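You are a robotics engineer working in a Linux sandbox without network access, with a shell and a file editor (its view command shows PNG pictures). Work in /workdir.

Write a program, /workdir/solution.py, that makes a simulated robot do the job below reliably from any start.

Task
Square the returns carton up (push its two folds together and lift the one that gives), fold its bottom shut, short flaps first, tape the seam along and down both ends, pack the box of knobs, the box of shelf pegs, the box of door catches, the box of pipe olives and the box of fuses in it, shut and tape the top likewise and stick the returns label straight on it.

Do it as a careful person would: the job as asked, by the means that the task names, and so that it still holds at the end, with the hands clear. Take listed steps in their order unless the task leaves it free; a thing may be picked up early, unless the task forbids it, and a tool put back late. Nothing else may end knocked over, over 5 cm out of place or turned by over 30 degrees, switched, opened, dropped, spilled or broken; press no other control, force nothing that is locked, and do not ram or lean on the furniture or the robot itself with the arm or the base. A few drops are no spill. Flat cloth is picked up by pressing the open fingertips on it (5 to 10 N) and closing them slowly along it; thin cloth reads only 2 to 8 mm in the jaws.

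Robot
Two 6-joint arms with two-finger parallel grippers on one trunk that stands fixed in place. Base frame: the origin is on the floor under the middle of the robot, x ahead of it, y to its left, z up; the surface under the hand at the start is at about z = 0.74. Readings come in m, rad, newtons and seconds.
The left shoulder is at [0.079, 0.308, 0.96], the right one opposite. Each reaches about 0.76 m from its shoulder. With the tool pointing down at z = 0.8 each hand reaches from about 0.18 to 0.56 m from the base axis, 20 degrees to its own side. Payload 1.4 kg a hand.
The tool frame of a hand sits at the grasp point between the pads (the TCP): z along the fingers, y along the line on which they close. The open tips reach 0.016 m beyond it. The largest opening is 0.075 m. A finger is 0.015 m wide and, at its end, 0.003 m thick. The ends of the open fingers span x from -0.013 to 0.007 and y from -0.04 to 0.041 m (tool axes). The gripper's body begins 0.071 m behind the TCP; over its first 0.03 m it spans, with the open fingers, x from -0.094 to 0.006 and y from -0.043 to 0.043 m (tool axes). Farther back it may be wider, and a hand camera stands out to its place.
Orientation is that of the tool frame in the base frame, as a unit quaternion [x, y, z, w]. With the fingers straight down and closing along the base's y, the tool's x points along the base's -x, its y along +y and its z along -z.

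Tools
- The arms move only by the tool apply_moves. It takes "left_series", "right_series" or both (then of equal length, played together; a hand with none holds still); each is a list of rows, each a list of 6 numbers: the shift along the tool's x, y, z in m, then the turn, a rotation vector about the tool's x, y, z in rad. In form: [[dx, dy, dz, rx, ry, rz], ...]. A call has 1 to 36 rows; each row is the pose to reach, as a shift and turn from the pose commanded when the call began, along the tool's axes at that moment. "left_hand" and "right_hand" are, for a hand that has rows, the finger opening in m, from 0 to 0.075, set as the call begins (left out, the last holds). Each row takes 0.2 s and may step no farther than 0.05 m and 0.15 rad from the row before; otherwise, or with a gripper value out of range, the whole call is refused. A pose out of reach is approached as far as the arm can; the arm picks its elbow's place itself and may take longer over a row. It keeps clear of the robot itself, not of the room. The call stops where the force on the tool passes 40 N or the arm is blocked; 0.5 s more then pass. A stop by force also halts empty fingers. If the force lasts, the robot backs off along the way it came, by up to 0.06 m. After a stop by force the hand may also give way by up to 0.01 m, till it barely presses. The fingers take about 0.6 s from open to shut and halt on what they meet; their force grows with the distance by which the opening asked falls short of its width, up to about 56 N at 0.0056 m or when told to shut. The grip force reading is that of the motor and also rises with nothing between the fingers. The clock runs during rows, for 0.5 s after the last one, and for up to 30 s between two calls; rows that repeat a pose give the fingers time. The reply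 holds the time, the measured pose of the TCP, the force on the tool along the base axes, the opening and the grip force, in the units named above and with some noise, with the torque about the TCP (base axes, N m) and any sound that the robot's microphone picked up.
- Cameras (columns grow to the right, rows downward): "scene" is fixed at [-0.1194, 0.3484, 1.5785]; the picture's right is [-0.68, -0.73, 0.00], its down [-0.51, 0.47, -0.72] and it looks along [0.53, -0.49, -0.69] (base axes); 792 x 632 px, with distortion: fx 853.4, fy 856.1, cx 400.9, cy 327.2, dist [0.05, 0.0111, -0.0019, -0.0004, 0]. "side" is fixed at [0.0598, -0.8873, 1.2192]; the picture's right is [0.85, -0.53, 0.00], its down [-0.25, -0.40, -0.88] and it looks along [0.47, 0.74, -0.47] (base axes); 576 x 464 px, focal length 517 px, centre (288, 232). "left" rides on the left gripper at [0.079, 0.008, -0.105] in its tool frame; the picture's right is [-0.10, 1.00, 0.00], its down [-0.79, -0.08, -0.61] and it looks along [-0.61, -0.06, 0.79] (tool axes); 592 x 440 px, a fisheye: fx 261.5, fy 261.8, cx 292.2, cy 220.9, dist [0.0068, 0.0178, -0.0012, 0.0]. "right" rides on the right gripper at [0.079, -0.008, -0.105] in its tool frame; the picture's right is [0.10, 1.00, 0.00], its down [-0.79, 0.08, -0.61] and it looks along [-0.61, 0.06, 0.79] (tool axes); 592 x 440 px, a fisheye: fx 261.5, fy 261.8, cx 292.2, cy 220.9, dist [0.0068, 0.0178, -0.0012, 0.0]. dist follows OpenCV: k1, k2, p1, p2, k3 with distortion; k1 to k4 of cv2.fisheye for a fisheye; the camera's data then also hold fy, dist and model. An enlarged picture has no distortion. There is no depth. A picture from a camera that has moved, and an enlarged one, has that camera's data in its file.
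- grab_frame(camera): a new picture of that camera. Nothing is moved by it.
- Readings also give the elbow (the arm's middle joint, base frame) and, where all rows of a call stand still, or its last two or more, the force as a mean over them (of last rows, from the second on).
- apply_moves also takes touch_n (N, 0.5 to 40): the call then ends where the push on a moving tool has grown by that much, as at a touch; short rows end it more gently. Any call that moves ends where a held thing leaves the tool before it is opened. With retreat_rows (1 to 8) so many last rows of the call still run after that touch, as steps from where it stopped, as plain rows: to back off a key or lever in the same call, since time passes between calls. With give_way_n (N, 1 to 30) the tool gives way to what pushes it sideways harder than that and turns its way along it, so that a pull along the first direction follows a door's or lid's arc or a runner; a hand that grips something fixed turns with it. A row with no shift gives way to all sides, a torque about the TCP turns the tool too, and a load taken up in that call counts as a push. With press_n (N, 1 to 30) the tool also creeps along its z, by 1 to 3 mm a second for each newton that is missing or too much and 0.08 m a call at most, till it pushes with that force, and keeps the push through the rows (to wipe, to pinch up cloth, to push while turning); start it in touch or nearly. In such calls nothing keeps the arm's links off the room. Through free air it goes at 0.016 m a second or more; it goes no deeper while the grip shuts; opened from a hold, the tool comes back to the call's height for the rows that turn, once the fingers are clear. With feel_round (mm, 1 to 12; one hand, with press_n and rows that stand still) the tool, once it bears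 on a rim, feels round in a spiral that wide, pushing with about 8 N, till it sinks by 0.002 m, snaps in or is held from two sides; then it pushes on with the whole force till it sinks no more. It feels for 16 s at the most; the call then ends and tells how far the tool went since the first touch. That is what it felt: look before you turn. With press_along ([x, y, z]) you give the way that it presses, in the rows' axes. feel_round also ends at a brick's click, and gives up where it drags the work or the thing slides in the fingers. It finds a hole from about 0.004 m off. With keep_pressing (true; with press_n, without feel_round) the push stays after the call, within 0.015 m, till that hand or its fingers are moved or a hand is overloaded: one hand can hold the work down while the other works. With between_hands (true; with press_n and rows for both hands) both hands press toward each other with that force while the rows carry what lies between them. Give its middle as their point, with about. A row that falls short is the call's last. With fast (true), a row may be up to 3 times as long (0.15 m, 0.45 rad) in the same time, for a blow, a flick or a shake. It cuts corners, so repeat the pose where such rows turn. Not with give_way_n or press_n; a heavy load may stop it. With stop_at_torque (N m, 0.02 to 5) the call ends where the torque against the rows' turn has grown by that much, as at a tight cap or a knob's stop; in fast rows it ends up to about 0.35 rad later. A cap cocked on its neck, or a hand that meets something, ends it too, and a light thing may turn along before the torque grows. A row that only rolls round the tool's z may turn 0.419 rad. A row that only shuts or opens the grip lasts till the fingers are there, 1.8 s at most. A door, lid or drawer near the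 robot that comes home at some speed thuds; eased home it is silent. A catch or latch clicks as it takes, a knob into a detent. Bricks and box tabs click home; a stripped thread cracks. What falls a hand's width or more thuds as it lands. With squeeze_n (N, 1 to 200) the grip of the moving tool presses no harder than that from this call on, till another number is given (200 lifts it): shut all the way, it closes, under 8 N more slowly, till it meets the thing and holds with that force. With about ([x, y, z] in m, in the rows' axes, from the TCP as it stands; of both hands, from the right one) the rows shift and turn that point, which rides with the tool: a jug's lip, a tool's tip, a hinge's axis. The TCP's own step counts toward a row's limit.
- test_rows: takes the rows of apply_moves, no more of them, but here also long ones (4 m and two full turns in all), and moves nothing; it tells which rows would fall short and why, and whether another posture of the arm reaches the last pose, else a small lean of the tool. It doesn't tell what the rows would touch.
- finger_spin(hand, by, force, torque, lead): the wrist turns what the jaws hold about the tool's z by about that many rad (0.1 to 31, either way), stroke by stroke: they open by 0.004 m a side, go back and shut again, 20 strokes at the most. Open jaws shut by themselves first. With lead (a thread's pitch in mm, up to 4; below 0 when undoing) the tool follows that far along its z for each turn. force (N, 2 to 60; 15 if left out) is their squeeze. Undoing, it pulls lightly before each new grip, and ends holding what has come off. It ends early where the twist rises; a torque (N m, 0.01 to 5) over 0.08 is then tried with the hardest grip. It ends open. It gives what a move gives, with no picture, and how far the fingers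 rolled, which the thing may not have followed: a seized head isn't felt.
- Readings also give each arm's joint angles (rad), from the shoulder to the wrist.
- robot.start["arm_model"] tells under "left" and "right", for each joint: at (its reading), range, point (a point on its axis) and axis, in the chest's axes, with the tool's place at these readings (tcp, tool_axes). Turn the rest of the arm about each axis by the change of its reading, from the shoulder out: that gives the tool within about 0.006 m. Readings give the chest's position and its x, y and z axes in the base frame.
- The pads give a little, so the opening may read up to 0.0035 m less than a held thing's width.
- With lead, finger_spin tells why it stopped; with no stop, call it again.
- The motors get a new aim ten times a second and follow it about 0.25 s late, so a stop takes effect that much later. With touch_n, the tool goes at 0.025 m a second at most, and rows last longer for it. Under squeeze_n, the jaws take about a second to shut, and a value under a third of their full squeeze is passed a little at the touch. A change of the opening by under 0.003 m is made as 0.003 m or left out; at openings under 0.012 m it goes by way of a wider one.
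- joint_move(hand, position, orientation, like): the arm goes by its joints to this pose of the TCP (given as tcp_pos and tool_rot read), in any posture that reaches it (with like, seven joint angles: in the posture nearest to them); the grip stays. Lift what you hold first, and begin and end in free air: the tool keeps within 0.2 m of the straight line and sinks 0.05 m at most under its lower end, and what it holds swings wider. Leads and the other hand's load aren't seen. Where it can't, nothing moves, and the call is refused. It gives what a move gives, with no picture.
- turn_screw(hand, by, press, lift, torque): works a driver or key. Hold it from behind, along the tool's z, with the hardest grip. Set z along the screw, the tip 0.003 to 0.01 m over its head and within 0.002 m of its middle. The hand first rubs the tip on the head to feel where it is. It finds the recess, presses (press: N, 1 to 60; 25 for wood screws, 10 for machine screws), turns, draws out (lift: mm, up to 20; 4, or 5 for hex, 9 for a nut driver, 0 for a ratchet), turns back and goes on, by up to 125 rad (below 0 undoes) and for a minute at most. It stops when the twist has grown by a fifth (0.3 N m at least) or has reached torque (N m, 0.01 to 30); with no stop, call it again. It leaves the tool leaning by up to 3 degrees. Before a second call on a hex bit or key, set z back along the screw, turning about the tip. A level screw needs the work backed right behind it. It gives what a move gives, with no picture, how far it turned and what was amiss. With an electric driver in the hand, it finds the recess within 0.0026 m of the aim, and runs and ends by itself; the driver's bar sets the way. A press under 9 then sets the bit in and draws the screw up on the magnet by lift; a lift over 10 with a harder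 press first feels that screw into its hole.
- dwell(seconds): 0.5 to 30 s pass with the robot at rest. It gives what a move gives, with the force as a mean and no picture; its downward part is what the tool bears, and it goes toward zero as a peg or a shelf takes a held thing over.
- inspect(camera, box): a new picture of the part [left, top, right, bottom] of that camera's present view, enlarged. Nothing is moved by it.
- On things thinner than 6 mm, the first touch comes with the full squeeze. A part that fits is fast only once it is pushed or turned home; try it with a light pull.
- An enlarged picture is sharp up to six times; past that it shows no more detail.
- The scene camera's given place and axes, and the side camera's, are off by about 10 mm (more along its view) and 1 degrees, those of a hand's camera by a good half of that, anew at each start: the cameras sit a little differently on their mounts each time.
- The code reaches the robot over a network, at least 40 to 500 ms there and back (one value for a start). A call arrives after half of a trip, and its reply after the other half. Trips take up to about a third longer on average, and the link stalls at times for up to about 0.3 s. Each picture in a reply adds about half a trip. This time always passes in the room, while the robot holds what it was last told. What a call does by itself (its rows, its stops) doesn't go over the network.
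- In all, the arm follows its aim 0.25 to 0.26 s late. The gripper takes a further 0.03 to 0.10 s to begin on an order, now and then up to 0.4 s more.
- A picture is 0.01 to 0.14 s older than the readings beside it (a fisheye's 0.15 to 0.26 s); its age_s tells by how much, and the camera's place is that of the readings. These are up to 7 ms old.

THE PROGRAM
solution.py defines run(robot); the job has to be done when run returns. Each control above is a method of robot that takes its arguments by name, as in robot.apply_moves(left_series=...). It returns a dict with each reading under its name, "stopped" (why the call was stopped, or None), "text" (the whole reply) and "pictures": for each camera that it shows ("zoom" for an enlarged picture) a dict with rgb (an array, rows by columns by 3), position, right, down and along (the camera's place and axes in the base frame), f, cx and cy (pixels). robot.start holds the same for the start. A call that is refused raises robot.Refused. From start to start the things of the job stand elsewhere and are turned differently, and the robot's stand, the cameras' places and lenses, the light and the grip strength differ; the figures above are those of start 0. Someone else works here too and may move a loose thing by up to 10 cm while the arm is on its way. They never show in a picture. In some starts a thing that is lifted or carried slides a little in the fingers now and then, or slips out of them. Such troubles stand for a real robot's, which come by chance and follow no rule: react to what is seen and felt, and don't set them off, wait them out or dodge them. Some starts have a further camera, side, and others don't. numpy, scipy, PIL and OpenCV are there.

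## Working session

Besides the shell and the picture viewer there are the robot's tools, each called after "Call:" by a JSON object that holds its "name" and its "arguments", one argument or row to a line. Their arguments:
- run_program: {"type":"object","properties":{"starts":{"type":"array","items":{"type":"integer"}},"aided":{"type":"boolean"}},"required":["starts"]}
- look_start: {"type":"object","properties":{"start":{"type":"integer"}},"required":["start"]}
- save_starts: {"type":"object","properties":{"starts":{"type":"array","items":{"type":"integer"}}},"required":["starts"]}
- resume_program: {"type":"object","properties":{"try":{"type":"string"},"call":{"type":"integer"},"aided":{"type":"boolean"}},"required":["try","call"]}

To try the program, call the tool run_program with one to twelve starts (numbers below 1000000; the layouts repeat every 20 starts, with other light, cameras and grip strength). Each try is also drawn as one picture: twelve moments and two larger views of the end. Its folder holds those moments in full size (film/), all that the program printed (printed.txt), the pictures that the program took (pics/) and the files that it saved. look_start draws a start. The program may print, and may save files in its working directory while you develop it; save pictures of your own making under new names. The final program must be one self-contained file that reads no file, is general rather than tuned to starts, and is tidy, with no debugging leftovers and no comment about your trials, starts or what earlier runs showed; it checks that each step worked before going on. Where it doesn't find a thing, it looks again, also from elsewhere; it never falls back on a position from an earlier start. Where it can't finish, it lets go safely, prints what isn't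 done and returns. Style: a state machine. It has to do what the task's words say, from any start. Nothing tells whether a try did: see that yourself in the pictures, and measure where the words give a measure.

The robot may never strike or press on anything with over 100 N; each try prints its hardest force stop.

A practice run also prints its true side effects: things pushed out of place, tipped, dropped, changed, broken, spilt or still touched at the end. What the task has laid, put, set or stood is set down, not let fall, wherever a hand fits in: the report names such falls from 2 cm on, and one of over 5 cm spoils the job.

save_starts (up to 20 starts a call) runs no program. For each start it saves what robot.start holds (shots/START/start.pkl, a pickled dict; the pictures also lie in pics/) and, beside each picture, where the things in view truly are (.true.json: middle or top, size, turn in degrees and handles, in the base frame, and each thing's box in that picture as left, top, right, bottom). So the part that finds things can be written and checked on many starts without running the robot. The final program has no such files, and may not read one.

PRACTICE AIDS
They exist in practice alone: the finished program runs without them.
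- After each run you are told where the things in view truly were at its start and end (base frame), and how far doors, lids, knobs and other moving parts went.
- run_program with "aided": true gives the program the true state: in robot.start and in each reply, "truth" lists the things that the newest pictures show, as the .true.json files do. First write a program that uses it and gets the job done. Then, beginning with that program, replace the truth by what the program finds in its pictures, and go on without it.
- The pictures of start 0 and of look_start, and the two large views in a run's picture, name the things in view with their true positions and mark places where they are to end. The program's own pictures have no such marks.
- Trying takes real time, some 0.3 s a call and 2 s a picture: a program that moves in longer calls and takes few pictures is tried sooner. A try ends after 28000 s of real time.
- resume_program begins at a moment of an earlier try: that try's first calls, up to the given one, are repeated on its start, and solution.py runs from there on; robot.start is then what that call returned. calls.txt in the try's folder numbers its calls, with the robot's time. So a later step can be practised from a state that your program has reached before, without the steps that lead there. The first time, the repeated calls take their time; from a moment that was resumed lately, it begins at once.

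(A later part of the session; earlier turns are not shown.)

View /workdir/tmp/a.png

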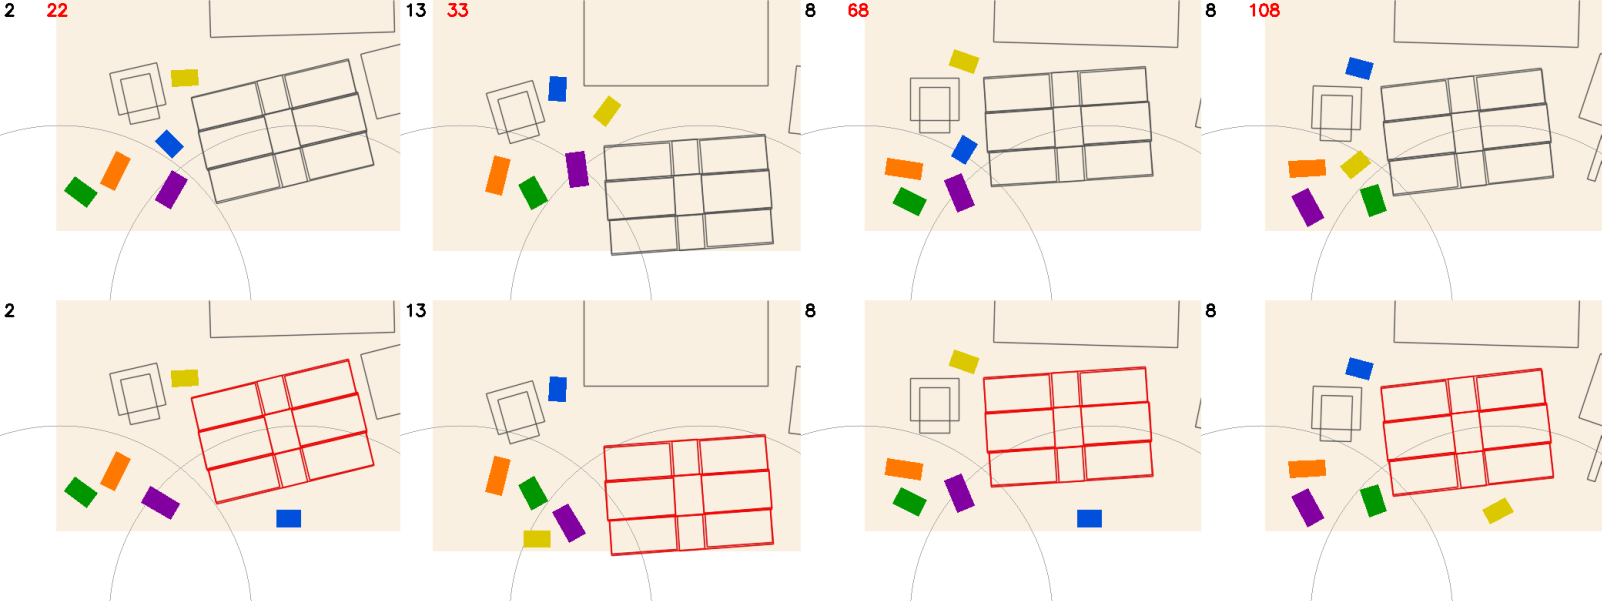

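```bash
cd /workdir; nproc; free -g | head -2; sed -n 36,160p src/k_tape.py; cat allmock.sh mk.sh
```

```text
2
               total        used        free      shared  buff/cache   available
Mem:               3           0           3           0           0           3


class Taping(Folding):
    def rate_handle(self, poses):
        """How well the right hand can come down on the lying gun in each of some poses."""
        return self.rate("right", chained(over(poses, 0.07), poses), HANDLE_OPENING, ("table", GUN), gripped=self.room["table"])

    def free_for_gun(self, ways):
        """For each row of places, whether the gun can go through them; it may be touching something now."""
        gun = self.things[GUN]
        room = self.room_at(gun, np.concatenate([gun.T[None], ways.reshape(-1, 4, 4)]), [GUN])
        return room[1:].reshape(ways.shape[:2]).min(1) > min(room[0] - 0.004, 0.004)

    def tow_gun(self, goal):
        """Draws the gun by a fingertip behind the boss of its hub, so that its handle comes nearer to a goal."""
        gun, arm = self.things[GUN], self.arms["right"]
        hub, way = at(gun.T, HUB + 0.026 * Z), at(goal, HANDLE) - at(gun.T, HANDLE)
        aside, far, turn, lean = (v[:, 0] for v in choices(rad(np.arange(-90, 91, 30)), (0.04, 0.07, 0.1), rad([-20, 0, 20]),
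                                                           rad(np.arange(0, 66, 5))))
        ahead = heading(yaw_of(way) + aside)
        start, pull = tip_at(hub - 0.022 * ahead, aimed(yaw_of(hub - SHOULDER["right"]) + turn, lean)), times(far, ahead)
        poses = np.stack([raised(start, 0.035), start, shifted(start, pull)], 1)
        room = self.rate("right", poses, but=[GUN])
        free = self.free_for_gun(shifted(gun.T, times(vec(0.5, 1), pull[:, None])))
        score = 1 - norm(way - pull) + 2 * np.minimum(room, 0.012) - 0.01 * lean + 5 * self.whim(len(room))
        k = best(np.where(free & (room > 0.002), score, -1), "reach the gun")
        note("  tow", pull[k].round(3), deg(lean[k]), room[k].round(3))  # DEV
        self.approach("right", poses[k], 0)
        if not self.confirm(GUN, "right"):
            raise Moved("the tape gun isn't where it was thought to be")
        _, start, end = shifted(poses[k], at(self.things[GUN].T, HUB) - at(gun.T, HUB))
        self.move({"right": raised(start, 0.015)})
        self.settle("right")
        self.move({"right": raised(start, -0.004)}, speed=0.04)
        self.move({"right": Path(chained(start, start, end), times(vec(0, 3, 3), ahead[k]) - 4 * Z)}, speed=0.05, hold=1)
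        self.move({"right": raised(arm.now, vec(0, 0.05))})
        self.enter(GUN, self.things[GUN].placed(shifted(self.things[GUN].T, pull[k])))
        self.confirm(GUN, "right")

    def shift_gun(self, places, worth):
        """Takes the gun to the best of some places, or part of the way there: close over the table, or,
        if only a canted hand reaches it, along the table in a grip too light to roll it. Where no grip
        will do, it is towed."""
        def way(place, share):
            return between(gun.T @ pose(HANDLE), place @ pose(HANDLE), share) @ pose(-HANDLE)

        gun, arm, shares, stages = self.things[GUN], self.arms["right"], vec(1, 0.65, 0.35), vec(0.25, 0.5, 0.75)
        keep = np.argsort(-worth)[:150]
        goal = places[keep[0]] if len(keep) else self.taken_from.get(GUN, gun.T)
        places, worth = way(places[keep, None], shares).reshape(-1, 4, 4), (worth[keep, None] - 0.1 * (1 - shares)).ravel()
        free = self.free_for_gun(way(places[:, None], np.append(stages, 1)))
        places, worth = places[free], worth[free]
        place, lean, side, cant = choices((-0.195, -0.235, -0.275), rad([-34, -22, -10, 0, 10, 22, 34, 46]), (1, -1),
                                          rad([0, -12, -28, -42, -54, 12, 28, 42]))
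        grips = handle_grip(place, lean, side, cant)
        balls = arm.balls(arm.linkage.inverse(gun.T @ grips[:, 0])[0], HANDLE_OPENING)
        picks = np.minimum(self.rate_handle(gun.T @ grips), 0.011 + gaps_of(balls, gun.bounds()[1:], gripped=gun.bounds()))
        ease = 1.5 * np.minimum(picks, 0.016) + (0.2 * place - 0.04 * np.abs(cant) - 0.015 * np.abs(lean))[:, 0]
        ease += self.whim(len(picks)) - 0.03 * self.misses(GUN, grips[:, 0])
        plans = []
        for i in [i for i in np.argsort(-ease) if picks[i] > 0.003 and len(places)]:
            room = np.minimum(self.rate_handle(places[:, None] @ grips[i]),
                              self.rate("right", way(places[:, None], stages) @ grips[i], 0.02, ("table", GUN)))
            score = np.where(room > 0.003, ease[i] + np.minimum(room, 0.014) + worth + 1, -1)
            if score.max() > 0:
                plans.append((score.max(), i, np.argmax(score)))
            if len(plans) == 10:
                break
        if not plans:
            return self.tow_gun(goal)
        _, i, k = max(plans)
        note("  gun to", origin(places[k]).round(3), deg(yaw_of(axis(places[k], 0))).round(), worth[k].round(3), picks[i].round(3), place[i], deg(lean[i]), side[i], deg(cant[i]))  # DEV
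        dragged = abs(cant[i, 0]) > rad(20)
        self.grasp("right", GUN, grips[i, 0], HANDLE_OPENING, squeeze=18 if dragged else None)
        gun = self.things[GUN]
        poses = way(places[k], np.linspace(0, 1, 9)) @ grips[i, 0]
        if dragged:
            arm.weight = 0.0
            self.move({"right": Path(poses, 2 * unit(origin(poses[-1]) - origin(poses[0])), NOWHERE)}, speed=0.06, turn=0.35, hold=1)
        else:
            self.move({"right": raised(poses, 0.012)}, speed=0.08, turn=0.5, hold=1)
        self.leave("right", places[k], HANDLE_OPENING)

    def gun_places(self, reach, turns):
        """Free places for the gun round the one where it was found, and how far they are from that."""
        line = np.linspace(-reach, reach, 15 if reach > 0.03 else 5)
        dx, dy, turn = choices(line, line, turns)
        middle = self.taken_from.get(GUN, self.things[GUN].T) @ pose(GUN_MIDDLE)
        places = (shifted(middle, vec(dx, dy, 0)) @ pose(R=rot(Z, turn)) @ pose(-GUN_MIDDLE))[:, 0]
        zone = [block(site, LENGTH + 0.3, WIDTH + 0.15, 0.3) for site in (self.bottom_site, self.top_site) if reach > 0.03]
        free = self.room_at(self.things[GUN], places, [GUN], zone) > 0.015
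        return places[free], (np.hypot(dx, dy) + 0.08 * np.abs(turn))[free, 0]

    def resting_places(self):
        """Places where the gun can be taken and laid down in the working grip."""
        places, far = self.gun_places(0.22, rad(np.arange(0, 101, 10)))
        room = self.rate_handle(places[:, None] @ WORKING_GRIP)
        return places[room > 0.008], (np.minimum(room, 0.018) - 0.1 * far)[room > 0.008]

    def berth(self):
        """The room that the gun needs on its way to the best of those places."""
        gun, (places, worth) = self.things[GUN], self.resting_places()
        way = between(gun.T, places[np.argmax(worth)], vec(0.5, 1)) if len(places) else []
        return [(T, half + 0.02) for place in way for T, half in gun.placed(place).bounds()]

    def take_gun(self):
        for _ in range(6):
            if self.rate_handle(self.things[GUN].T @ WORKING_GRIP[None, None])[0] < 0.004:
                self.shift_gun(*self.resting_places())
        self.pick("right", GUN, WORKING_GRIP, HANDLE_OPENING)

    def lay_gun(self):
        places, worth = self.resting_places()
        self.put("right", places[best(worth + 1, "lay the gun down")], HANDLE_OPENING)

    def stow_gun(self):
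        """Puts the gun back as it was found."""
        for _ in range(6):
            distance, angle = gap(self.things[GUN].T @ pose(GUN_MIDDLE), self.taken_from[GUN] @ pose(GUN_MIDDLE))
            if distance < 0.026 and angle < rad(14):
                return
            places, far = self.gun_places(0.014, rad([-8, -4, 0, 4, 8]))
            self.shift_gun(places, -0.6 * far)
        raise Trouble("the gun isn't back in its place")

#!/bin/bash
cd /workdir; export OMP_NUM_THREADS=1 OPENBLAS_NUM_THREADS=1
(python3 mock.py $(seq 0 9) > tmp/s_a.txt 2>&1 & python3 mock.py $(seq 10 19) > tmp/s_b.txt 2>&1; wait); cat tmp/s_a.txt tmp/s_b.txt | grep -v "^Not done" | cut -c1-200
#!/bin/bash
# mk.sh ['python lines to append']  -> solution.py = library + dev helpers + settings
cd /workdir; cat src/*.py > solution.py; printf '%s\n' "$@" >> solution.py; python3 -m py_compile solution.py
```

```bash
cd /workdir; cat src/g_bench.py
```

```text
# ----------------------------------------------------------------------------
# What all steps share: looking, making way, picking up and putting down.
# ----------------------------------------------------------------------------
SURE = 0.66


class Moved(Trouble):
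    """A thing is not where it was when the step was planned."""


def best(score, why, least=0.0):
    """The index of the best of some choices, if that is good enough."""
    k = int(np.argmax(score))
    note(f"  plan {why}: {score[k]:.4f} ({int((score > least).sum())} of {len(score)})")  # DEV
    if score[k] < least:
        raise Trouble(f"the arms can't {why}")
    return k


def hovering(T, by=0.06):
    """A tool drawn off its work, half up and half back."""
    return shifted(T, times(by, unit(Z - axis(T, 2))))


def over(T, by):
    """The same, but in the plane of the jaws."""
    up = Z - times(axis(T, 1) @ Z, axis(T, 1))
    return shifted(T, times(by, unit(up - axis(T, 2))))


def gazes(target, distances):
    """Tool poses from which a hand's camera has a point in plain sight, beside the fingers."""
    azimuth, height, roll, far = choices(rad(np.arange(0, 360, 20)), rad([28, 42, 56, 70, 84]),
                                         rad(np.arange(0, 360, 30)), distances)
    ray = aimed(azimuth, math.pi / 2 - height, roll)
    return pose(target - times(far, ray[..., 2]), ray @ rot(X, rad(-22))) @ inv(HAND_CAMERA)


def downward(Q, poses):
    """The worth of looking from above."""
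    return 3 * along(poses @ HAND_CAMERA, rot(X, rad(22))[:, 2]) @ -Z


class Bench(Motion):
    """The robot at its bench, and what it knows of the things there."""

    def __init__(self, robot):
        super().__init__(robot)
        self.things = {}
        self.holding = {}
        self.taken_from = {}
        self.missed = []

    @property
    def carton(self):
        return self.eyes.carton

    def whim(self, shape):
        """A little chance for the scores of some choices, so that a step that failed is tried another way."""
        tries = self.tries[self.state]
        return 0.002 * min(tries, 3) * np.random.default_rng(tries).random(shape)

    def misses(self, name, grips):
        """How often a thing has been missed with a grip much like each of some."""
        return sum(np.all(np.less(gap(grips, grip), [[0.015], [0.3]]), 0) for missed, grip in self.missed if missed == name)

    def enter(self, name, thing):
        """Notes where a thing lies."""
        self.things[name] = thing
        self.room[name] = thing.bounds()

    def screens(self, *but):
        """What may hide a thing from a camera."""
        return self.blocks((*FIXTURES, "card", "unseen", *but))

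    def swept(self, hand, poses, width=0.0):
        """The balls of an arm in all of some poses."""
        middles, radii = self.arms[hand].balls(self.arms[hand].linkage.inverse(poses.reshape(-1, 4, 4))[0], width)
        return middles.reshape(-1, 3), np.tile(radii, len(middles))

    def vantage(self, hand, target, other, distances=(0.3, 0.38, 0.46), worth=None, solid=()):
        """A pose near the present one from which to look at a point, clear of the other arm's balls.
        Where there is none, the hand's parking pose."""
        arm = self.arms[hand]
        poses = gazes(target, distances)
        room = self.rate(hand, poses, arm.width, solid=solid, held=arm.held, other=other and (other[0], other[1] + 0.012))
        poses, room = poses[room > 0.01, 0], room[room > 0.01]
        if not len(poses):
            return PARKED[hand]
        Q = arm.linkage.inverse(poses)[0]
        score = 60 * np.minimum(room, 0.03) - 0.5 * joint_distance(Q, arm.joints) + 0.8 * axis(poses, 2) @ -Z
        score += 3 * np.minimum(SIDE[hand] * (origin(poses)[:, 1] - target[1]), 0.2)
        return poses[np.argmax(score + (worth(Q, poses) if worth else 0))]

    def approach(self, hand, poses, width=None, margin=0.025, sweep=()):
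        """Takes a hand to the first of some poses. Before that, the other arm gets out of the way of all
        of them, and of the blocks that the work will sweep through."""
        arm, idle, poses = self.arms[hand], self.arms[OTHER[hand]], poses.reshape(-1, 4, 4)
        widest, sweep = max(arm.width, width or 0), [(T, half + 0.02) for T, half in sweep]
        way = self.way(hand, poses[0], widest, None, margin / 2)
        middles, radii = self.swept(hand, poses if way is None else chained(arm.linkage.forward(way[::-3]), poses), widest)
        if gaps_of(idle.balls(), [*self.blocks(FIXTURES), *sweep], other=(middles, radii + 0.024)) < 0.01:
            aside = self.vantage(idle.hand, origin(self.carton.T), (middles, radii + 0.018), solid=sweep)
            blocked = self.ways({idle.hand: aside}, {idle.hand: idle.width}, margin) is None
            self.travel(PARKED if blocked else {idle.hand: aside})
        self.travel({hand: poses[0]}, None if width is None else {hand: width}, margin)

    def retreat(self, hands):
        """Draws some hands off their work, each the way that is the freest and keeps off the other arm."""
        paths = {}
        for arm in map(self.arms.get, hands):
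            T, other = arm.goal, self.arms[OTHER[arm.hand]]
            home, away = (unit(way * (1, 1, 0)) for way in (SHOULDER[arm.hand] - origin(T), origin(T) - origin(other.goal)))
            ways = chained(hovering(T), backed(T, 0.05), raised(T, 0.06), shifted(T, 0.04 * (Z + [home, away])), raised(T, 0.02))
            apart = off_balls(*arm.balls(arm.linkage.inverse(ways)[0]), *other.balls())
            score = np.minimum(self.rate(arm.hand, ways[:, None], arm.width, held=arm.held), 0.02) + 0.5 * np.minimum(apart, 0.035)
            paths[arm.hand] = ways[np.argmax(score)]
        if paths:
            self.move(paths, speed=0.12)

    def make_way(self, hand, blocks):
        """Parks an arm if it is in one of some blocks."""
        if gaps_of(self.arms[hand].balls(), blocks) < 0:
            self.travel({hand: PARKED[hand]})

    def face(self, hand, points, normal, least):
        """Takes a hand's camera to where it sees some points of a surface, near enough to its normal (a cosine)."""
        def worth(Q, poses):
            eyes = origin(poses @ HAND_CAMERA)
            return 10 * (np.minimum(unit(eyes - middle) @ normal, least) - screened(eyes[:, None], points, self.carton.blocks()).mean(1))

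        middle = points.mean(0)
        self.travel({hand: self.vantage(hand, middle, self.arms[OTHER[hand]].balls(), (0.22, 0.28, 0.36), worth)})

    def stand_back(self, hands=HANDS):
        """Takes hands to where they see the carton."""
        def worth(Q, poses):
            """The arm is not to hide the carton from the scene camera."""
            middles, radii = self.arms[hand].balls(Q)
            return 300 * self.whim(len(Q)) - 2.5 * behind(origin(self.eyes.fixed["scene"].T), points, middles, radii).mean(-1)

        target, points, goals = origin(self.carton.T), corners(self.carton.blocks()[1::3] + self.carton.blocks()[::3]), {}
        for hand in hands:
            other = OTHER[hand]
            balls = self.swept(other, goals[other], OPEN) if other in goals else self.arms[other].balls()
            goals[hand] = self.vantage(hand, target, balls, worth=worth)
        self.travel(goals)

    def views(self, P, hands=HANDS):
        """New views of some points, from the fixed cameras and from the hands that face them."""
        views = [self.eyes.take(name, P) for name in self.eyes.fixed]
        for arm in map(self.arms.get, hands):
            rays = unit(at(inv(arm.linkage.camera(arm.joints)), P))
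            if np.mean((rays[:, 2] > 0.55) & (rays[:, 1] < 0.3)) > 0.15:
                views.append(self.eyes.take(arm.hand))
        return views

    def shapes(self):
        """The shapes that the carton may have come to."""
        return [self.carton]

    def watch(self, hands=HANDS, sure=0.68):
        """Looks at the carton. Where too little of its outline is as expected, searches for it, also in other shapes.
        Either way up it has much the same outline, so both are tried while it is being turned over."""
        views, others = self.views(corners(self.carton.blocks()), hands), self.screens("carton")
        fit = self.eyes.fit(views, others)
        self.show("watch", views, fit)  # DEV
        if fit.share < sure:
            views = [self.eyes.take(name) for name in self.eyes.fixed] + [view for view in views if view.camera in HANDS]
            fit = self.seek(views, others, self.shapes(), fit)
        if self.state is State.TURN and abs(axis(fit.thing.T, 2)[2]) > 0.9:
            fit = self.rival(views, others, fit, fit.thing.placed(fit.thing.T @ pose(R=rot(X, math.pi))).grounded())
        fit = self.unfold(views, others, fit)
        if fit.share < 0.5 or fit.count < 40:
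            raise Trouble("the carton isn't seen")
        self.eyes.believe(fit)
        for view, T in zip(views, fit.cameras):
            view.T = T
        self.views_seen = views

    def seek(self, views, others, shapes, fit):
        """The best fit of the carton in any of some shapes, anywhere near."""
        known = self.eyes.carton, self.eyes.cov.copy()
        for shape, reach, turn in [(shape, *how) for how in ((0.14, 36), (0.2, 88)) for shape in shapes]:
            if turn > 36 and fit.share > 0.65:
                break
            tilt = 0.08 if np.abs(Z @ shape.T[:3, :3]).max() < 0.99 else 0.004
            loose = carton_doubt(0.01, 0.06, 0.1, dict.fromkeys(range(4), 0.15), height=0.003 + 0.1 * tilt, tilt=tilt)
            for guess in search(views[-3:], shape, reach, rad(np.arange(-turn, turn + 1, 4)), 3):
                self.eyes.expect(guess, loose)
                trial = self.eyes.fit(views, others, starts=(16, 4))
                if trial.evidence > fit.evidence + 10:
                    fit, known = trial, (guess, self.eyes.cov.copy())
            if fit.share > 0.85:
                break
        self.eyes.carton, self.eyes.cov = known
        self.show("seek", views, fit)  # DEV
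        return fit

    def unfold(self, views, others, fit):
        """A better fit, where one of the upper flaps stands otherwise than it was thought to."""
        met, carton = np.concatenate(fit.met), fit.thing
        for side in range(4):
            own = met[fit.part == 3 * side + 1]
            if len(own) < 6 or np.mean(own > 0.3) > 0.7:
                continue
            angles = rad(np.arange(-20, 116 if self.state > State.STAND else 32, 4))
            scores = [sum(evidence(Outline(view, carton.folded([side], angle), others).met(1.5)) for view in views)
                      for angle in angles]
            carton = carton.folded([side], angles[int(np.argmax(scores))])
        if max(abs(angle - fit.thing.flaps[key]) for key, angle in carton.flaps.items()) < rad(6):
            return fit
        return self.rival(views, others, fit, carton)

    def rival(self, views, others, fit, carton):
        """The better of a fit and that of the carton in another shape."""
        known = self.eyes.carton, self.eyes.cov.copy()
        self.eyes.expect(carton, carton_doubt(0.004, 0.03, 0.03, dict.fromkeys(range(4), 0.06), height=0.002))
        trial = self.eyes.fit(views, others, starts=(8, 1))
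        self.show("rival", views, trial)  # DEV
        if trial.evidence > fit.evidence + 5:
            return trial
        self.eyes.carton, self.eyes.cov = known
        return fit

    def confirm_carton(self, hands=HANDS):
        """Looks at the carton once more before touching it."""
        before = self.carton.T
        self.eyes.loosen(carton_doubt(0.003, 0.015, 0.005))
        self.watch(hands)
        distance, angle = gap(before, self.carton.T)
        if distance > 0.02 or angle > 0.15:
            raise Moved("the carton has moved")

    def find(self, name):
        """Searches the table for a thing, from one place after another."""
        thing, hunch, likely = self.things[name], None, None
        middle = at(thing.T, thing.heart)
        self.room.pop(name, None)
        for reach, offset in ((0.15, NOWHERE), (0.2, 0.05 * X), (0.2, -0.05 * X), (0.7, 0.15 * Y), (0.7, -0.15 * Y), (0.7, 0.1 * X)):
            target = at(hunch.T, hunch.heart) if hunch else middle + offset
            hand = "left" if target[1] > -0.1 else "right"
            self.make_way(OTHER[hand], [block(pose(target + 0.2 * Z), 0.2, 0.2, 0.4)])
            self.travel({hand: self.vantage(hand, target, self.arms[OTHER[hand]].balls(), (0.24, 0.3, 0.38), downward)})
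            views = [self.eyes.take(camera) for camera in (*self.eyes.fixed, hand)]
            spans = [np.clip(middle[i] + vec(-reach, reach), *limits) for i, limits in enumerate(self.table)]
            found, merit = self.eyes.locate(thing.postures(), views, *spans, self.screens())
            self.show("find " + name, views, self.eyes.last)  # DEV
            again = found and hunch and gap(found.T, hunch.T)[0] < 0.012
            if merit > SURE and (again or np.array_equal(found.size, thing.postures()[0].size)):
                return self.enter(name, found)
            hunch, likely = (None, found) if again else (found, likely)
        self.enter(name, likely or thing)
        if not likely:
            raise Trouble(f"the {name} can't be found")

    def confirm(self, name, hand):
        """Looks at a thing from close by, before it is touched or after it has been put down."""
        thing = self.things[name]
        views = self.views(corners(thing.bounds()), [hand])
        fit = self.eyes.refine(thing, views, doubt(0.005, 0.1, 0.003), self.screens(name), starts=(30, 4, 1))
        self.show("confirm " + name, views, fit)  # DEV
        if fit.merit > 0.58:
            self.enter(name, fit.thing.placed(level(fit.thing.T, origin(thing.T)[2])))
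        else:
            self.find(name)
        distance, angle = gap(thing.T, self.things[name].T)
        return distance < 0.02 and angle < 0.3

    def grasp(self, hand, name, grip, opening, skew=0.0, squeeze=None):
        """Grips a thing with the tool at a pose in the thing's frame; a skewed grip turns it into line."""
        def place():
            return self.things[name].T @ pose(R=rot(Z, skew)) @ grip

        self.approach(hand, chained(over(place(), 0.07), place()), opening)
        arm = self.arms[hand]
        if not self.confirm(name, hand) or arm.linkage.inverse(over(place(), vec(0.04, 0)))[1].min() < 0:
            raise Moved(f"the {name} isn't where it was thought to be")
        thing = self.things[name]
        self.taken_from.setdefault(name, thing.T)
        self.missed.append((name, grip))
        self.move({hand: over(place(), 0.04)})
        self.settle(hand)
        self.move({hand: place()}, speed=0.07)
        self.settle(hand)
        off = self.off_course(hand)
        if off[2] > 0.008 or abs(off @ axis(arm.goal, 1)) > 0.01 or norm(off) > 0.016:
            self.move({hand: over(place(), 0.05)})
            raise Trouble(f"the {hand} hand doesn't get down round the {name}")
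        self.grip({hand: 0}, squeeze_n=squeeze or thing.squeeze)
        across, size = np.abs(axis(grip, 1)), 2 * thing.bounds()[0][1]
        if arm.width > across @ size + 0.002:
            self.move({hand: raised(arm.goal, 0.003)}, hold=4)
        if not size[np.argmax(across)] - 0.008 < arm.width < across @ size + 0.008:
            self.grip({hand: opening})
            raise Trouble(f"the {hand} hand has missed the {name}")
        self.missed.pop()
        off, jaws = self.off_course(hand), axis(arm.goal, 1)
        grip, balls = shifted(grip, along(inv(thing.T), off - (off @ jaws) * jaws)), thing.balls()
        arm.take(thing.weight, at(inv(grip), thing.middle), np.column_stack([at(inv(grip), balls[:, :3]), balls[:, 3]]))
        self.holding[hand] = name, grip, arm.width
        del self.room[name]

    def pick(self, hand, name, grip, opening, skew=0.0):
        self.grasp(hand, name, grip, opening, skew)
        self.move({hand: over(self.arms[hand].goal, 0.05)})
        self.check_hold(hand)

    def check_hold(self, hand):
        name, _, width = self.holding[hand]
        if self.arms[hand].width < width - self.things[name].play:
            raise Slipped(f"the {name} has slipped in the {hand} hand")

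    def release(self, hand, place, opening):
        """Opens the hand where the thing that it holds has come to rest."""
        name = self.holding.pop(hand)[0]
        self.arms[hand].let_go()
        self.grip({hand: opening})
        self.enter(name, self.things[name].placed(place))

    def put(self, hand, place, opening):
        """Carries what a hand holds to a place on the table and leaves it there."""
        T = place @ self.holding[hand][1]
        self.approach(hand, chained(over(T, 0.05), T), margin=0.018)
        self.check_hold(hand)
        self.move({hand: chained(raised(T, 0.02), raised(T, 0.008))})
        self.leave(hand, place, opening)

    def leave(self, hand, place, opening):
        name, grip, _ = self.holding[hand]
        self.move({hand: raised(place @ grip, -0.003)}, speed=0.04)
        self.release(hand, place, opening)
        self.move({hand: over(place @ grip, vec(0.03, 0.07))}, speed=0.15, hold=1)
        self.confirm(name, hand)

    def room_at(self, thing, places, but=(), also=()):
        """How far a thing would be from everything else at some places; below zero also where it overhangs."""
        P = at(places[:, None], spread(thing.placed(pose()).bounds()))
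        foot, (low, high) = P[:, -25:, :2], np.transpose(self.table)
        room = np.minimum(foot - low, high - foot).min((1, 2)) - 0.005
        on = room > 0
        room[on] = off_blocks(P[on], [*self.blocks((*FIXTURES, *but)), *also]).min(1)
        return room
```

```bash
cd /workdir; cat src/z_dev.py; grep -n "def tip_at" -A8 src/*.py; grep -n "def aimed" -A10 src/*.py; grep -n "^TIP" src/*.py; grep -n "class Box" -A40 src/d_things.py | head -70; cat src/b_room.py | sed -n 1,115p
```

```text
# ---- development only -------------------------------------------------------
np.set_printoptions(suppress=True, linewidth=200)
def dev_start():
    m = re.search(r"start(\d+)", os.getcwd()); return int(m.group(1)) if m else -1
def plain(o):
    if isinstance(o, enum.Enum): return ("@enum", o.name)
    if isinstance(o, dict): return ("@dict", [(plain(k), plain(v)) for k, v in o.items()])
    if isinstance(o, (list, tuple)): return ("@list" if isinstance(o, list) else "@tuple", [plain(v) for v in o])
    if globals().get(type(o).__name__) is type(o) and type(o).__name__ != "Rotation":
        return ("@obj", type(o).__name__, {k: plain(v) for k, v in o.__dict__.items() if k not in ("robot", "mishaps", "motion", "tone", "rgb", "views_seen", "reply", "last", "truth") and not (k == "arms" and isinstance(o, Eyes))})
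    return o
def unplain(o):
    if not isinstance(o, tuple): return o
    if o[0] == "@enum": return State[o[1].replace("LABEL", "PEEL")]
    if o[0] == "@dict": return {unplain(k): unplain(v) for k, v in o[1]}
    if o[0] == "@obj":
        x = object.__new__(globals()[o[1]]); x.__dict__.update({k: unplain(v) for k, v in o[2].items()}); return x
    return (list if o[0] == "@list" else tuple)(unplain(v) for v in o[1])
def dev_truth(self):
    T = getattr(self.eyes, "truth", {})
    c = T.get("returns carton")
    if not c: return ""
    return f" TRUE {c['centre']} yaw {c['yaw']} tilt {c['tilt']} " + " ".join("".join(w[0] for w in n.split()[2:]) + f"={t['now']:.0f}" for n, t in T.items() if "now" in t and "carton" in n and abs(t["now"]) > 3)
def show(self, label, views, fit):
    if fit is None: return note(f"  see {label}: nothing")
    t = fit.thing
    s = f"  see {label} [{self.calls()}] {'+'.join(v.camera[:2] for v in views)} share {fit.share:.2f} m {fit.merit:.2f} n {fit.count} " + "/".join(f"{(m > 0.3).mean():.2f}" if len(m) else "-" for m in fit.met)
    if isinstance(t, Carton):
        s += f" p {origin(t.T).round(3)} wall {origin(t.wall(3)).round(3)} yaw {deg(yaw_of(axis(t.T, 0))):.1f} up {axis(t.T, 2)[2]:.2f} corner {deg(t.corner):.0f} flaps {[round(deg(t.flaps[1, k])) for k in range(4)]}" + ("" if label in ("learn", "flat") else dev_truth(self))
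    else:
        s += f" p {at(t.T, GUN_MIDDLE if isinstance(t, Gun) else NOWHERE).round(3)} yaw {deg(yaw_of(axis(t.T, 0))):.1f}"
        for n, k in getattr(self.eyes, "truth", {}).items():
            if n.split()[-1] in label.split() and "carton" not in n: s += f" TRUE {k.get('centre')} {k.get('yaw')} {k.get('tilt')}"
    note(s)
    os.makedirs("see", exist_ok=True)
    name = f"see/{self.calls():04d}_{len(os.listdir('see')):03d}_{label.split(' shown')[0].replace(' ', '_')}"
    shown = [v for v in views if True][-4:] if len(views) != len(fit.cameras) else views
    ims = []
    for v in views[:16]:
        match = [T for T in fit.cameras if gap(T, v.T)[0] < 0.06 and gap(T, v.T)[1] < 0.25]
        if not match: continue
        T0, v.T = v.T, min(match, key=lambda T: gap(T, v.T)[0] + gap(T, v.T)[1])
        im = v.rgb.copy(); O = Outline(v, t, self.screens("carton") if isinstance(t, Carton) else (), spacing=6)
        for p, k in zip(O.uv, O.met()): cv2.circle(im, tuple((p * 16).astype(int)), 18, (0, 255, 0) if k > 0.3 else (255, 0, 255), -1, cv2.LINE_AA, 4)
        v.T = T0
        ims.append(cv2.resize(im, (528, 420), interpolation=cv2.INTER_AREA))
    if ims: cv2.imwrite(name + ".jpg", np.hstack(ims[:4])[:, :, ::-1])
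    if len(views) <= 4:
        with open(name + ".pkl", "wb") as f:
            pickle.dump({"job": plain(self), "views": plain(views), "fit": plain(t), "images": [cv2.imencode(".jpg", v.rgb, [cv2.IMWRITE_JPEG_QUALITY, 97, cv2.IMWRITE_JPEG_SAMPLING_FACTOR, cv2.IMWRITE_JPEG_SAMPLING_FACTOR_444])[1] for v in views]}, f)
def checkpoint(self):
    t = getattr(self, "reply", self.robot.start)["time_s"]
    note(f"=== {self.state.name} call {self.calls()} t={t:.1f} real {time.time() - T_REAL:.0f}")
    with open(f"cp_{self.calls():04d}_{self.state.name}.pkl", "wb") as f: pickle.dump({"t": t, "call": self.calls(), "job": plain(self)}, f)
    return self.state.name in STOP
def dump(self, views):
    with open("survey.pkl", "wb") as f:
        pickle.dump({"job": plain(self), "views": plain(views), "images": [cv2.imencode(".jpg", v.rgb, [cv2.IMWRITE_JPEG_QUALITY, 97, cv2.IMWRITE_JPEG_SAMPLING_FACTOR, cv2.IMWRITE_JPEG_SAMPLING_FACTOR_444])[1] for v in views]}, f)
    if DUMP_ONLY: raise SystemExit
Job.show, Job.checkpoint, Job.dump = show, checkpoint, dump
T_REAL = time.time()
def revive(data, robot):
    job = unplain(data); job.robot = robot; job.__dict__.setdefault("taped", None); job.__dict__.setdefault("missed", []); job.mishaps = Trouble, robot.Refused, ValueError, LookupError; job.eyes.motion, job.eyes.arms = job, job.arms
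    return job
def run(robot):
    import traceback
    robot.no_side = dev_start() // 20 % 2 == 1 and NO_SIDE
    job = None
    if robot.start["time_s"] > 0:
        found = []
        for f in glob.glob(f"/workdir/runs/{RESUME}*_start{dev_start()}/cp_*.pkl"):
            call = int(os.path.basename(f).split("_")[1])
            try: t = [float(l.split()[1]) for l in open(os.path.dirname(f) + "/calls.txt") if l.split()[0] == str(call)]
            except OSError: continue
            if t and abs(t[0] - robot.start["time_s"]) < 2.5: found.append(f)
        f = max(found); d = pickle.load(open(f, "rb"))
        job = revive(d["job"], robot); job.base = d["call"]; job.tries = dict.fromkeys(State, 0); note("resumed", f)
    else: job = Job(robot)
    try: (EXPERIMENT or Job.run)(job)
    except SystemExit: pass
    except Exception: note("!!! CRASH", traceback.format_exc()); raise
STOP, NO_SIDE, EXPERIMENT, RESUME, DUMP_ONLY = (), True, None, "", False
src/a_geom.py:314:def tip_at(p, R):
src/a_geom.py-315-    """The tool's pose with its fingertips at p."""
src/a_geom.py-316-    return pose(p - R @ TIP, R)
src/a_geom.py:178:def aimed(yaw, lean, roll=0.0):
src/a_geom.py-179-    """Tool axes that point down, lean out toward yaw and are rolled about the fingers."""
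src/a_geom.py-180-    return rot(Z, yaw) @ rot(Y, math.pi - lean) @ rot(Z, roll)
src/a_geom.py-181-
src/a_geom.py-182-
src/a_geom.py-183-# ----------------------------------------------------------------------------
src/a_geom.py-184-# The arms' kinematics. Joints: yaw, shoulder, elbow, wrist pitch, wrist yaw, roll,
src/a_geom.py-185-# counted alike for both arms.
src/a_geom.py-186-# ----------------------------------------------------------------------------
src/a_geom.py-187-HANDS = ("left", "right")
src/a_geom.py-188-OTHER = {"left": "right", "right": "left"}
src/a_geom.py:198:TIP = vec(0, 0, 0.016)
209:class Box(Thing):
210-    """One of the small boxes: coloured, with white print."""
211-    weight, middle, squeeze, play = 1.0, NOWHERE, 15, 0.008
212-
213-    def __init__(self, name, order=(0, 1, 2)):
214-        size, colour = np.take(BOXES[name][0], order), BOXES[name][1]
215-        super().__init__(pose((0, 0, TABLE + size[2] / 2)), size, colour)
216-        self.name, self.faded = name, Colour(colour.bright, colour.hue, (0.8 * colour.strength[0], 3))
217-
218-    def postures(self):
219-        """Flat, on a side, and on end."""
220-        return [Box(self.name, order) for order in ((0, 1, 2), (0, 2, 1), (1, 2, 0))]
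221-
222-    def balls(self):
223-        return np.array([(k * (self.size[0] / 2 - 0.017), 0, 0, 0.024) for k in (-1, 0, 1)])
224-
225-    def surface(self, tones):
226-        return np.maximum(self.colour(tones), 0.6 * PRINT(tones))
227-
228-    def likeness(self, inner, outer, part):
229-        return np.maximum(self.faded(inner), 0.7 * PRINT(inner)) * (1 - self.colour(outer)) * (1 - 0.7 * PRINT(outer))
230-
231-    def merit(self, fit):
232-        """From afar its thin coloured border hardly shows, so the colours in and round its outline count too."""
233-        inner, outer = (np.concatenate(tones) for tones in zip(*(outline.tones() for outline in fit.outlines)))
234-        both = min(1, self.faded(inner).mean() / 0.1) * min(1, PRINT(inner).mean() / 0.1)
235-        return 0.7 * fit.share + 0.35 * both * (1 - 2 * self.colour(outer).mean())
236-
237-
238-class Label(Thing):
239-    """The label on its feeder. Its x runs from the end that stands out to the end that sticks."""
240-
241-    def __init__(self):
242-        super().__init__(pose((0, 0, TABLE + 0.075)), (0.114, 0.076, 0.0004), WHITE)
243-
244-    def bounds(self):
245-        return [self.blocks()[0], block(self.T @ pose((0.026, 0, -0.038)), 0.106, 0.12, 0.074)]
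246-
247-
248-LABEL_BITE = vec(-0.04, 0, 0)
249-


# ----------------------------------------------------------------------------
# Keeping clear. The arms are chains of balls, the things in the room are blocks.
# ----------------------------------------------------------------------------
TABLE = 0.74


def block(T, *size):
    """A block round the origin of T."""
    return T, vec(*size) / 2


def corners(blocks):
    signs = np.hstack(choices(*[(-1, 1)] * 3))
    return np.concatenate([at(T, signs * half) for T, half in blocks])


def spread(blocks):
    """Twenty-five points across the middle of each block."""
    return np.concatenate([at(T, np.hstack(choices(*[np.linspace(-1, 1, 5)] * 2, [0])) * half) for T, half in blocks])


FIXTURES = {"robot": [block(pose((0.035, 0, 0.6)), 0.273, 0.92, 0.6), block(pose((-0.05, 0, 1.2)), 0.1, 0.1, 1)],
            "table": [block(pose((0.7, 0, TABLE - 0.1)), 1.2, 3, 0.2)]}


def off_blocks(P, blocks):
    """Distance from points to the nearest of some blocks, below zero inside."""
    flat = P.reshape(-1, 3).T
    least = np.full(flat.shape[1], 1.0)
    for T, half in blocks:
        d = np.abs(T[:3, :3].T @ (flat - T[:3, 3:])) - half[:, None]
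        out = np.maximum(d, 0)
        least = np.minimum(least, np.sqrt((out * out).sum(0)) + np.minimum(d.max(0), 0))
    return least.reshape(P.shape[:-1])


def off_balls(P, radii, middles, sizes):
    """For each posture, the least gap between two sets of balls."""
    if P.ndim > middles.ndim == 2 and len(P) > 1 and P.size * len(sizes) > 6e6:
        return np.concatenate([off_balls(half, radii, middles, sizes) for half in np.array_split(P, 2)])
    square = dot(P, P)[..., None] + dot(middles, middles)[..., None, :] - 2 * P @ np.swapaxes(middles, -1, -2)
    return (np.sqrt(np.maximum(square, 0)) - radii[:, None] - sizes).min((-1, -2))


def gaps_of(balls, solid, touched=(), gripped=(), other=None):
    """The least gap of an arm in each posture, to itself, to blocks and to other balls. The fingertips and
    what they hold may meet the blocks that are touched, the whole fingers those that are gripped."""
    P, radii = balls
    first = FORE.start - 3
    least = off_balls(P[..., BODY.start:, :], radii[BODY.start:], P[..., :4, :], radii[:4])
    for blocks, last in ((solid, None), (touched, TIPS.start), (gripped, FINGERS.start)):
        if len(blocks):
            least = np.minimum(least, (off_blocks(P[..., first:last, :], blocks) - radii[first:last]).min(-1))
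    if len(radii) > FINGERS.stop:
        held, arm = slice(FINGERS.stop, None), slice(FORE.stop)
        least = np.minimum(least, off_balls(P[..., held, :], radii[held], P[..., arm, :], radii[arm]))
    if other is not None:
        least = np.minimum(least, off_balls(P, radii, *other))
    return least


def joint_line(a, b, step=0.04):
    return np.linspace(a, b, 2 + int(np.abs(b - a).max() / step))


def joint_distance(a, b):
    return norm((a - b) * (1, 1, 0.8, 0.5, 0.4, 0.25))


def route(start, goal, gaps, margin):
    """Postures along a way through joint space on which all kinds of gaps keep the margin,
    but for near its two ends; or None."""
    ends = np.array([start, goal])
    at_ends = np.minimum(gaps(ends) - 0.002, margin)
    rng = np.random.default_rng(0)

    def free(a, b):
        Q = joint_line(a, b)
        need = np.minimum(margin, (at_ends + 0.06 * joint_distance(Q[:, None], ends)[..., None]).min(1))
        return bool((gaps(Q) >= need).all())

    def branch(tree, i):
        return [] if i < 0 else branch(tree, tree[1][i]) + [tree[0][i]]

    def shortened(way):
        for _ in range(40):
            if len(way) < 3:
                break
            i, j = np.sort(rng.choice(len(way) - 1, 2, replace=False))
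            a, b = (way[k] + (way[k + 1] - way[k]) * rng.choice([0, rng.random(), 1]) for k in (i, j))
            if free(a, b):
                way = way[:i + 1] + [a, b] + way[j + 1:]
                way = [q for k, q in enumerate(way) if k == 0 or joint_distance(q, way[k - 1]) > 1e-9]
        return np.concatenate([[start]] + [joint_line(a, b)[1:] for a, b in zip(way, way[1:])])

    if free(start, goal):
        return joint_line(start, goal)
    trees = [([start], [-1]), ([goal], [-1])]
    for turn in range(900):
        grown, other = trees[turn % 2], trees[1 - turn % 2]
        wish = ends[rng.integers(2)] + rng.normal(size=6) * rng.choice([0.15, 0.4, 0.9])
        wish = np.clip(wish, JOINT_LOW + 0.08, JOINT_HIGH - 0.08)
        i = int(np.argmin(joint_distance(np.array(grown[0]), wish)))
        new = grown[0][i] + (wish - grown[0][i]) * min(1.0, 0.4 / joint_distance(wish, grown[0][i]))
        if not free(grown[0][i], new):
            continue
        grown[0].append(new)
        grown[1].append(i)
        j = int(np.argmin(joint_distance(np.array(other[0]), new)))
        if free(new, other[0][j]):
            way = branch(grown, len(grown[0]) - 1) + branch(other, j)[::-1]
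            return shortened(way if turn % 2 == 0 else way[::-1])
    return None
```

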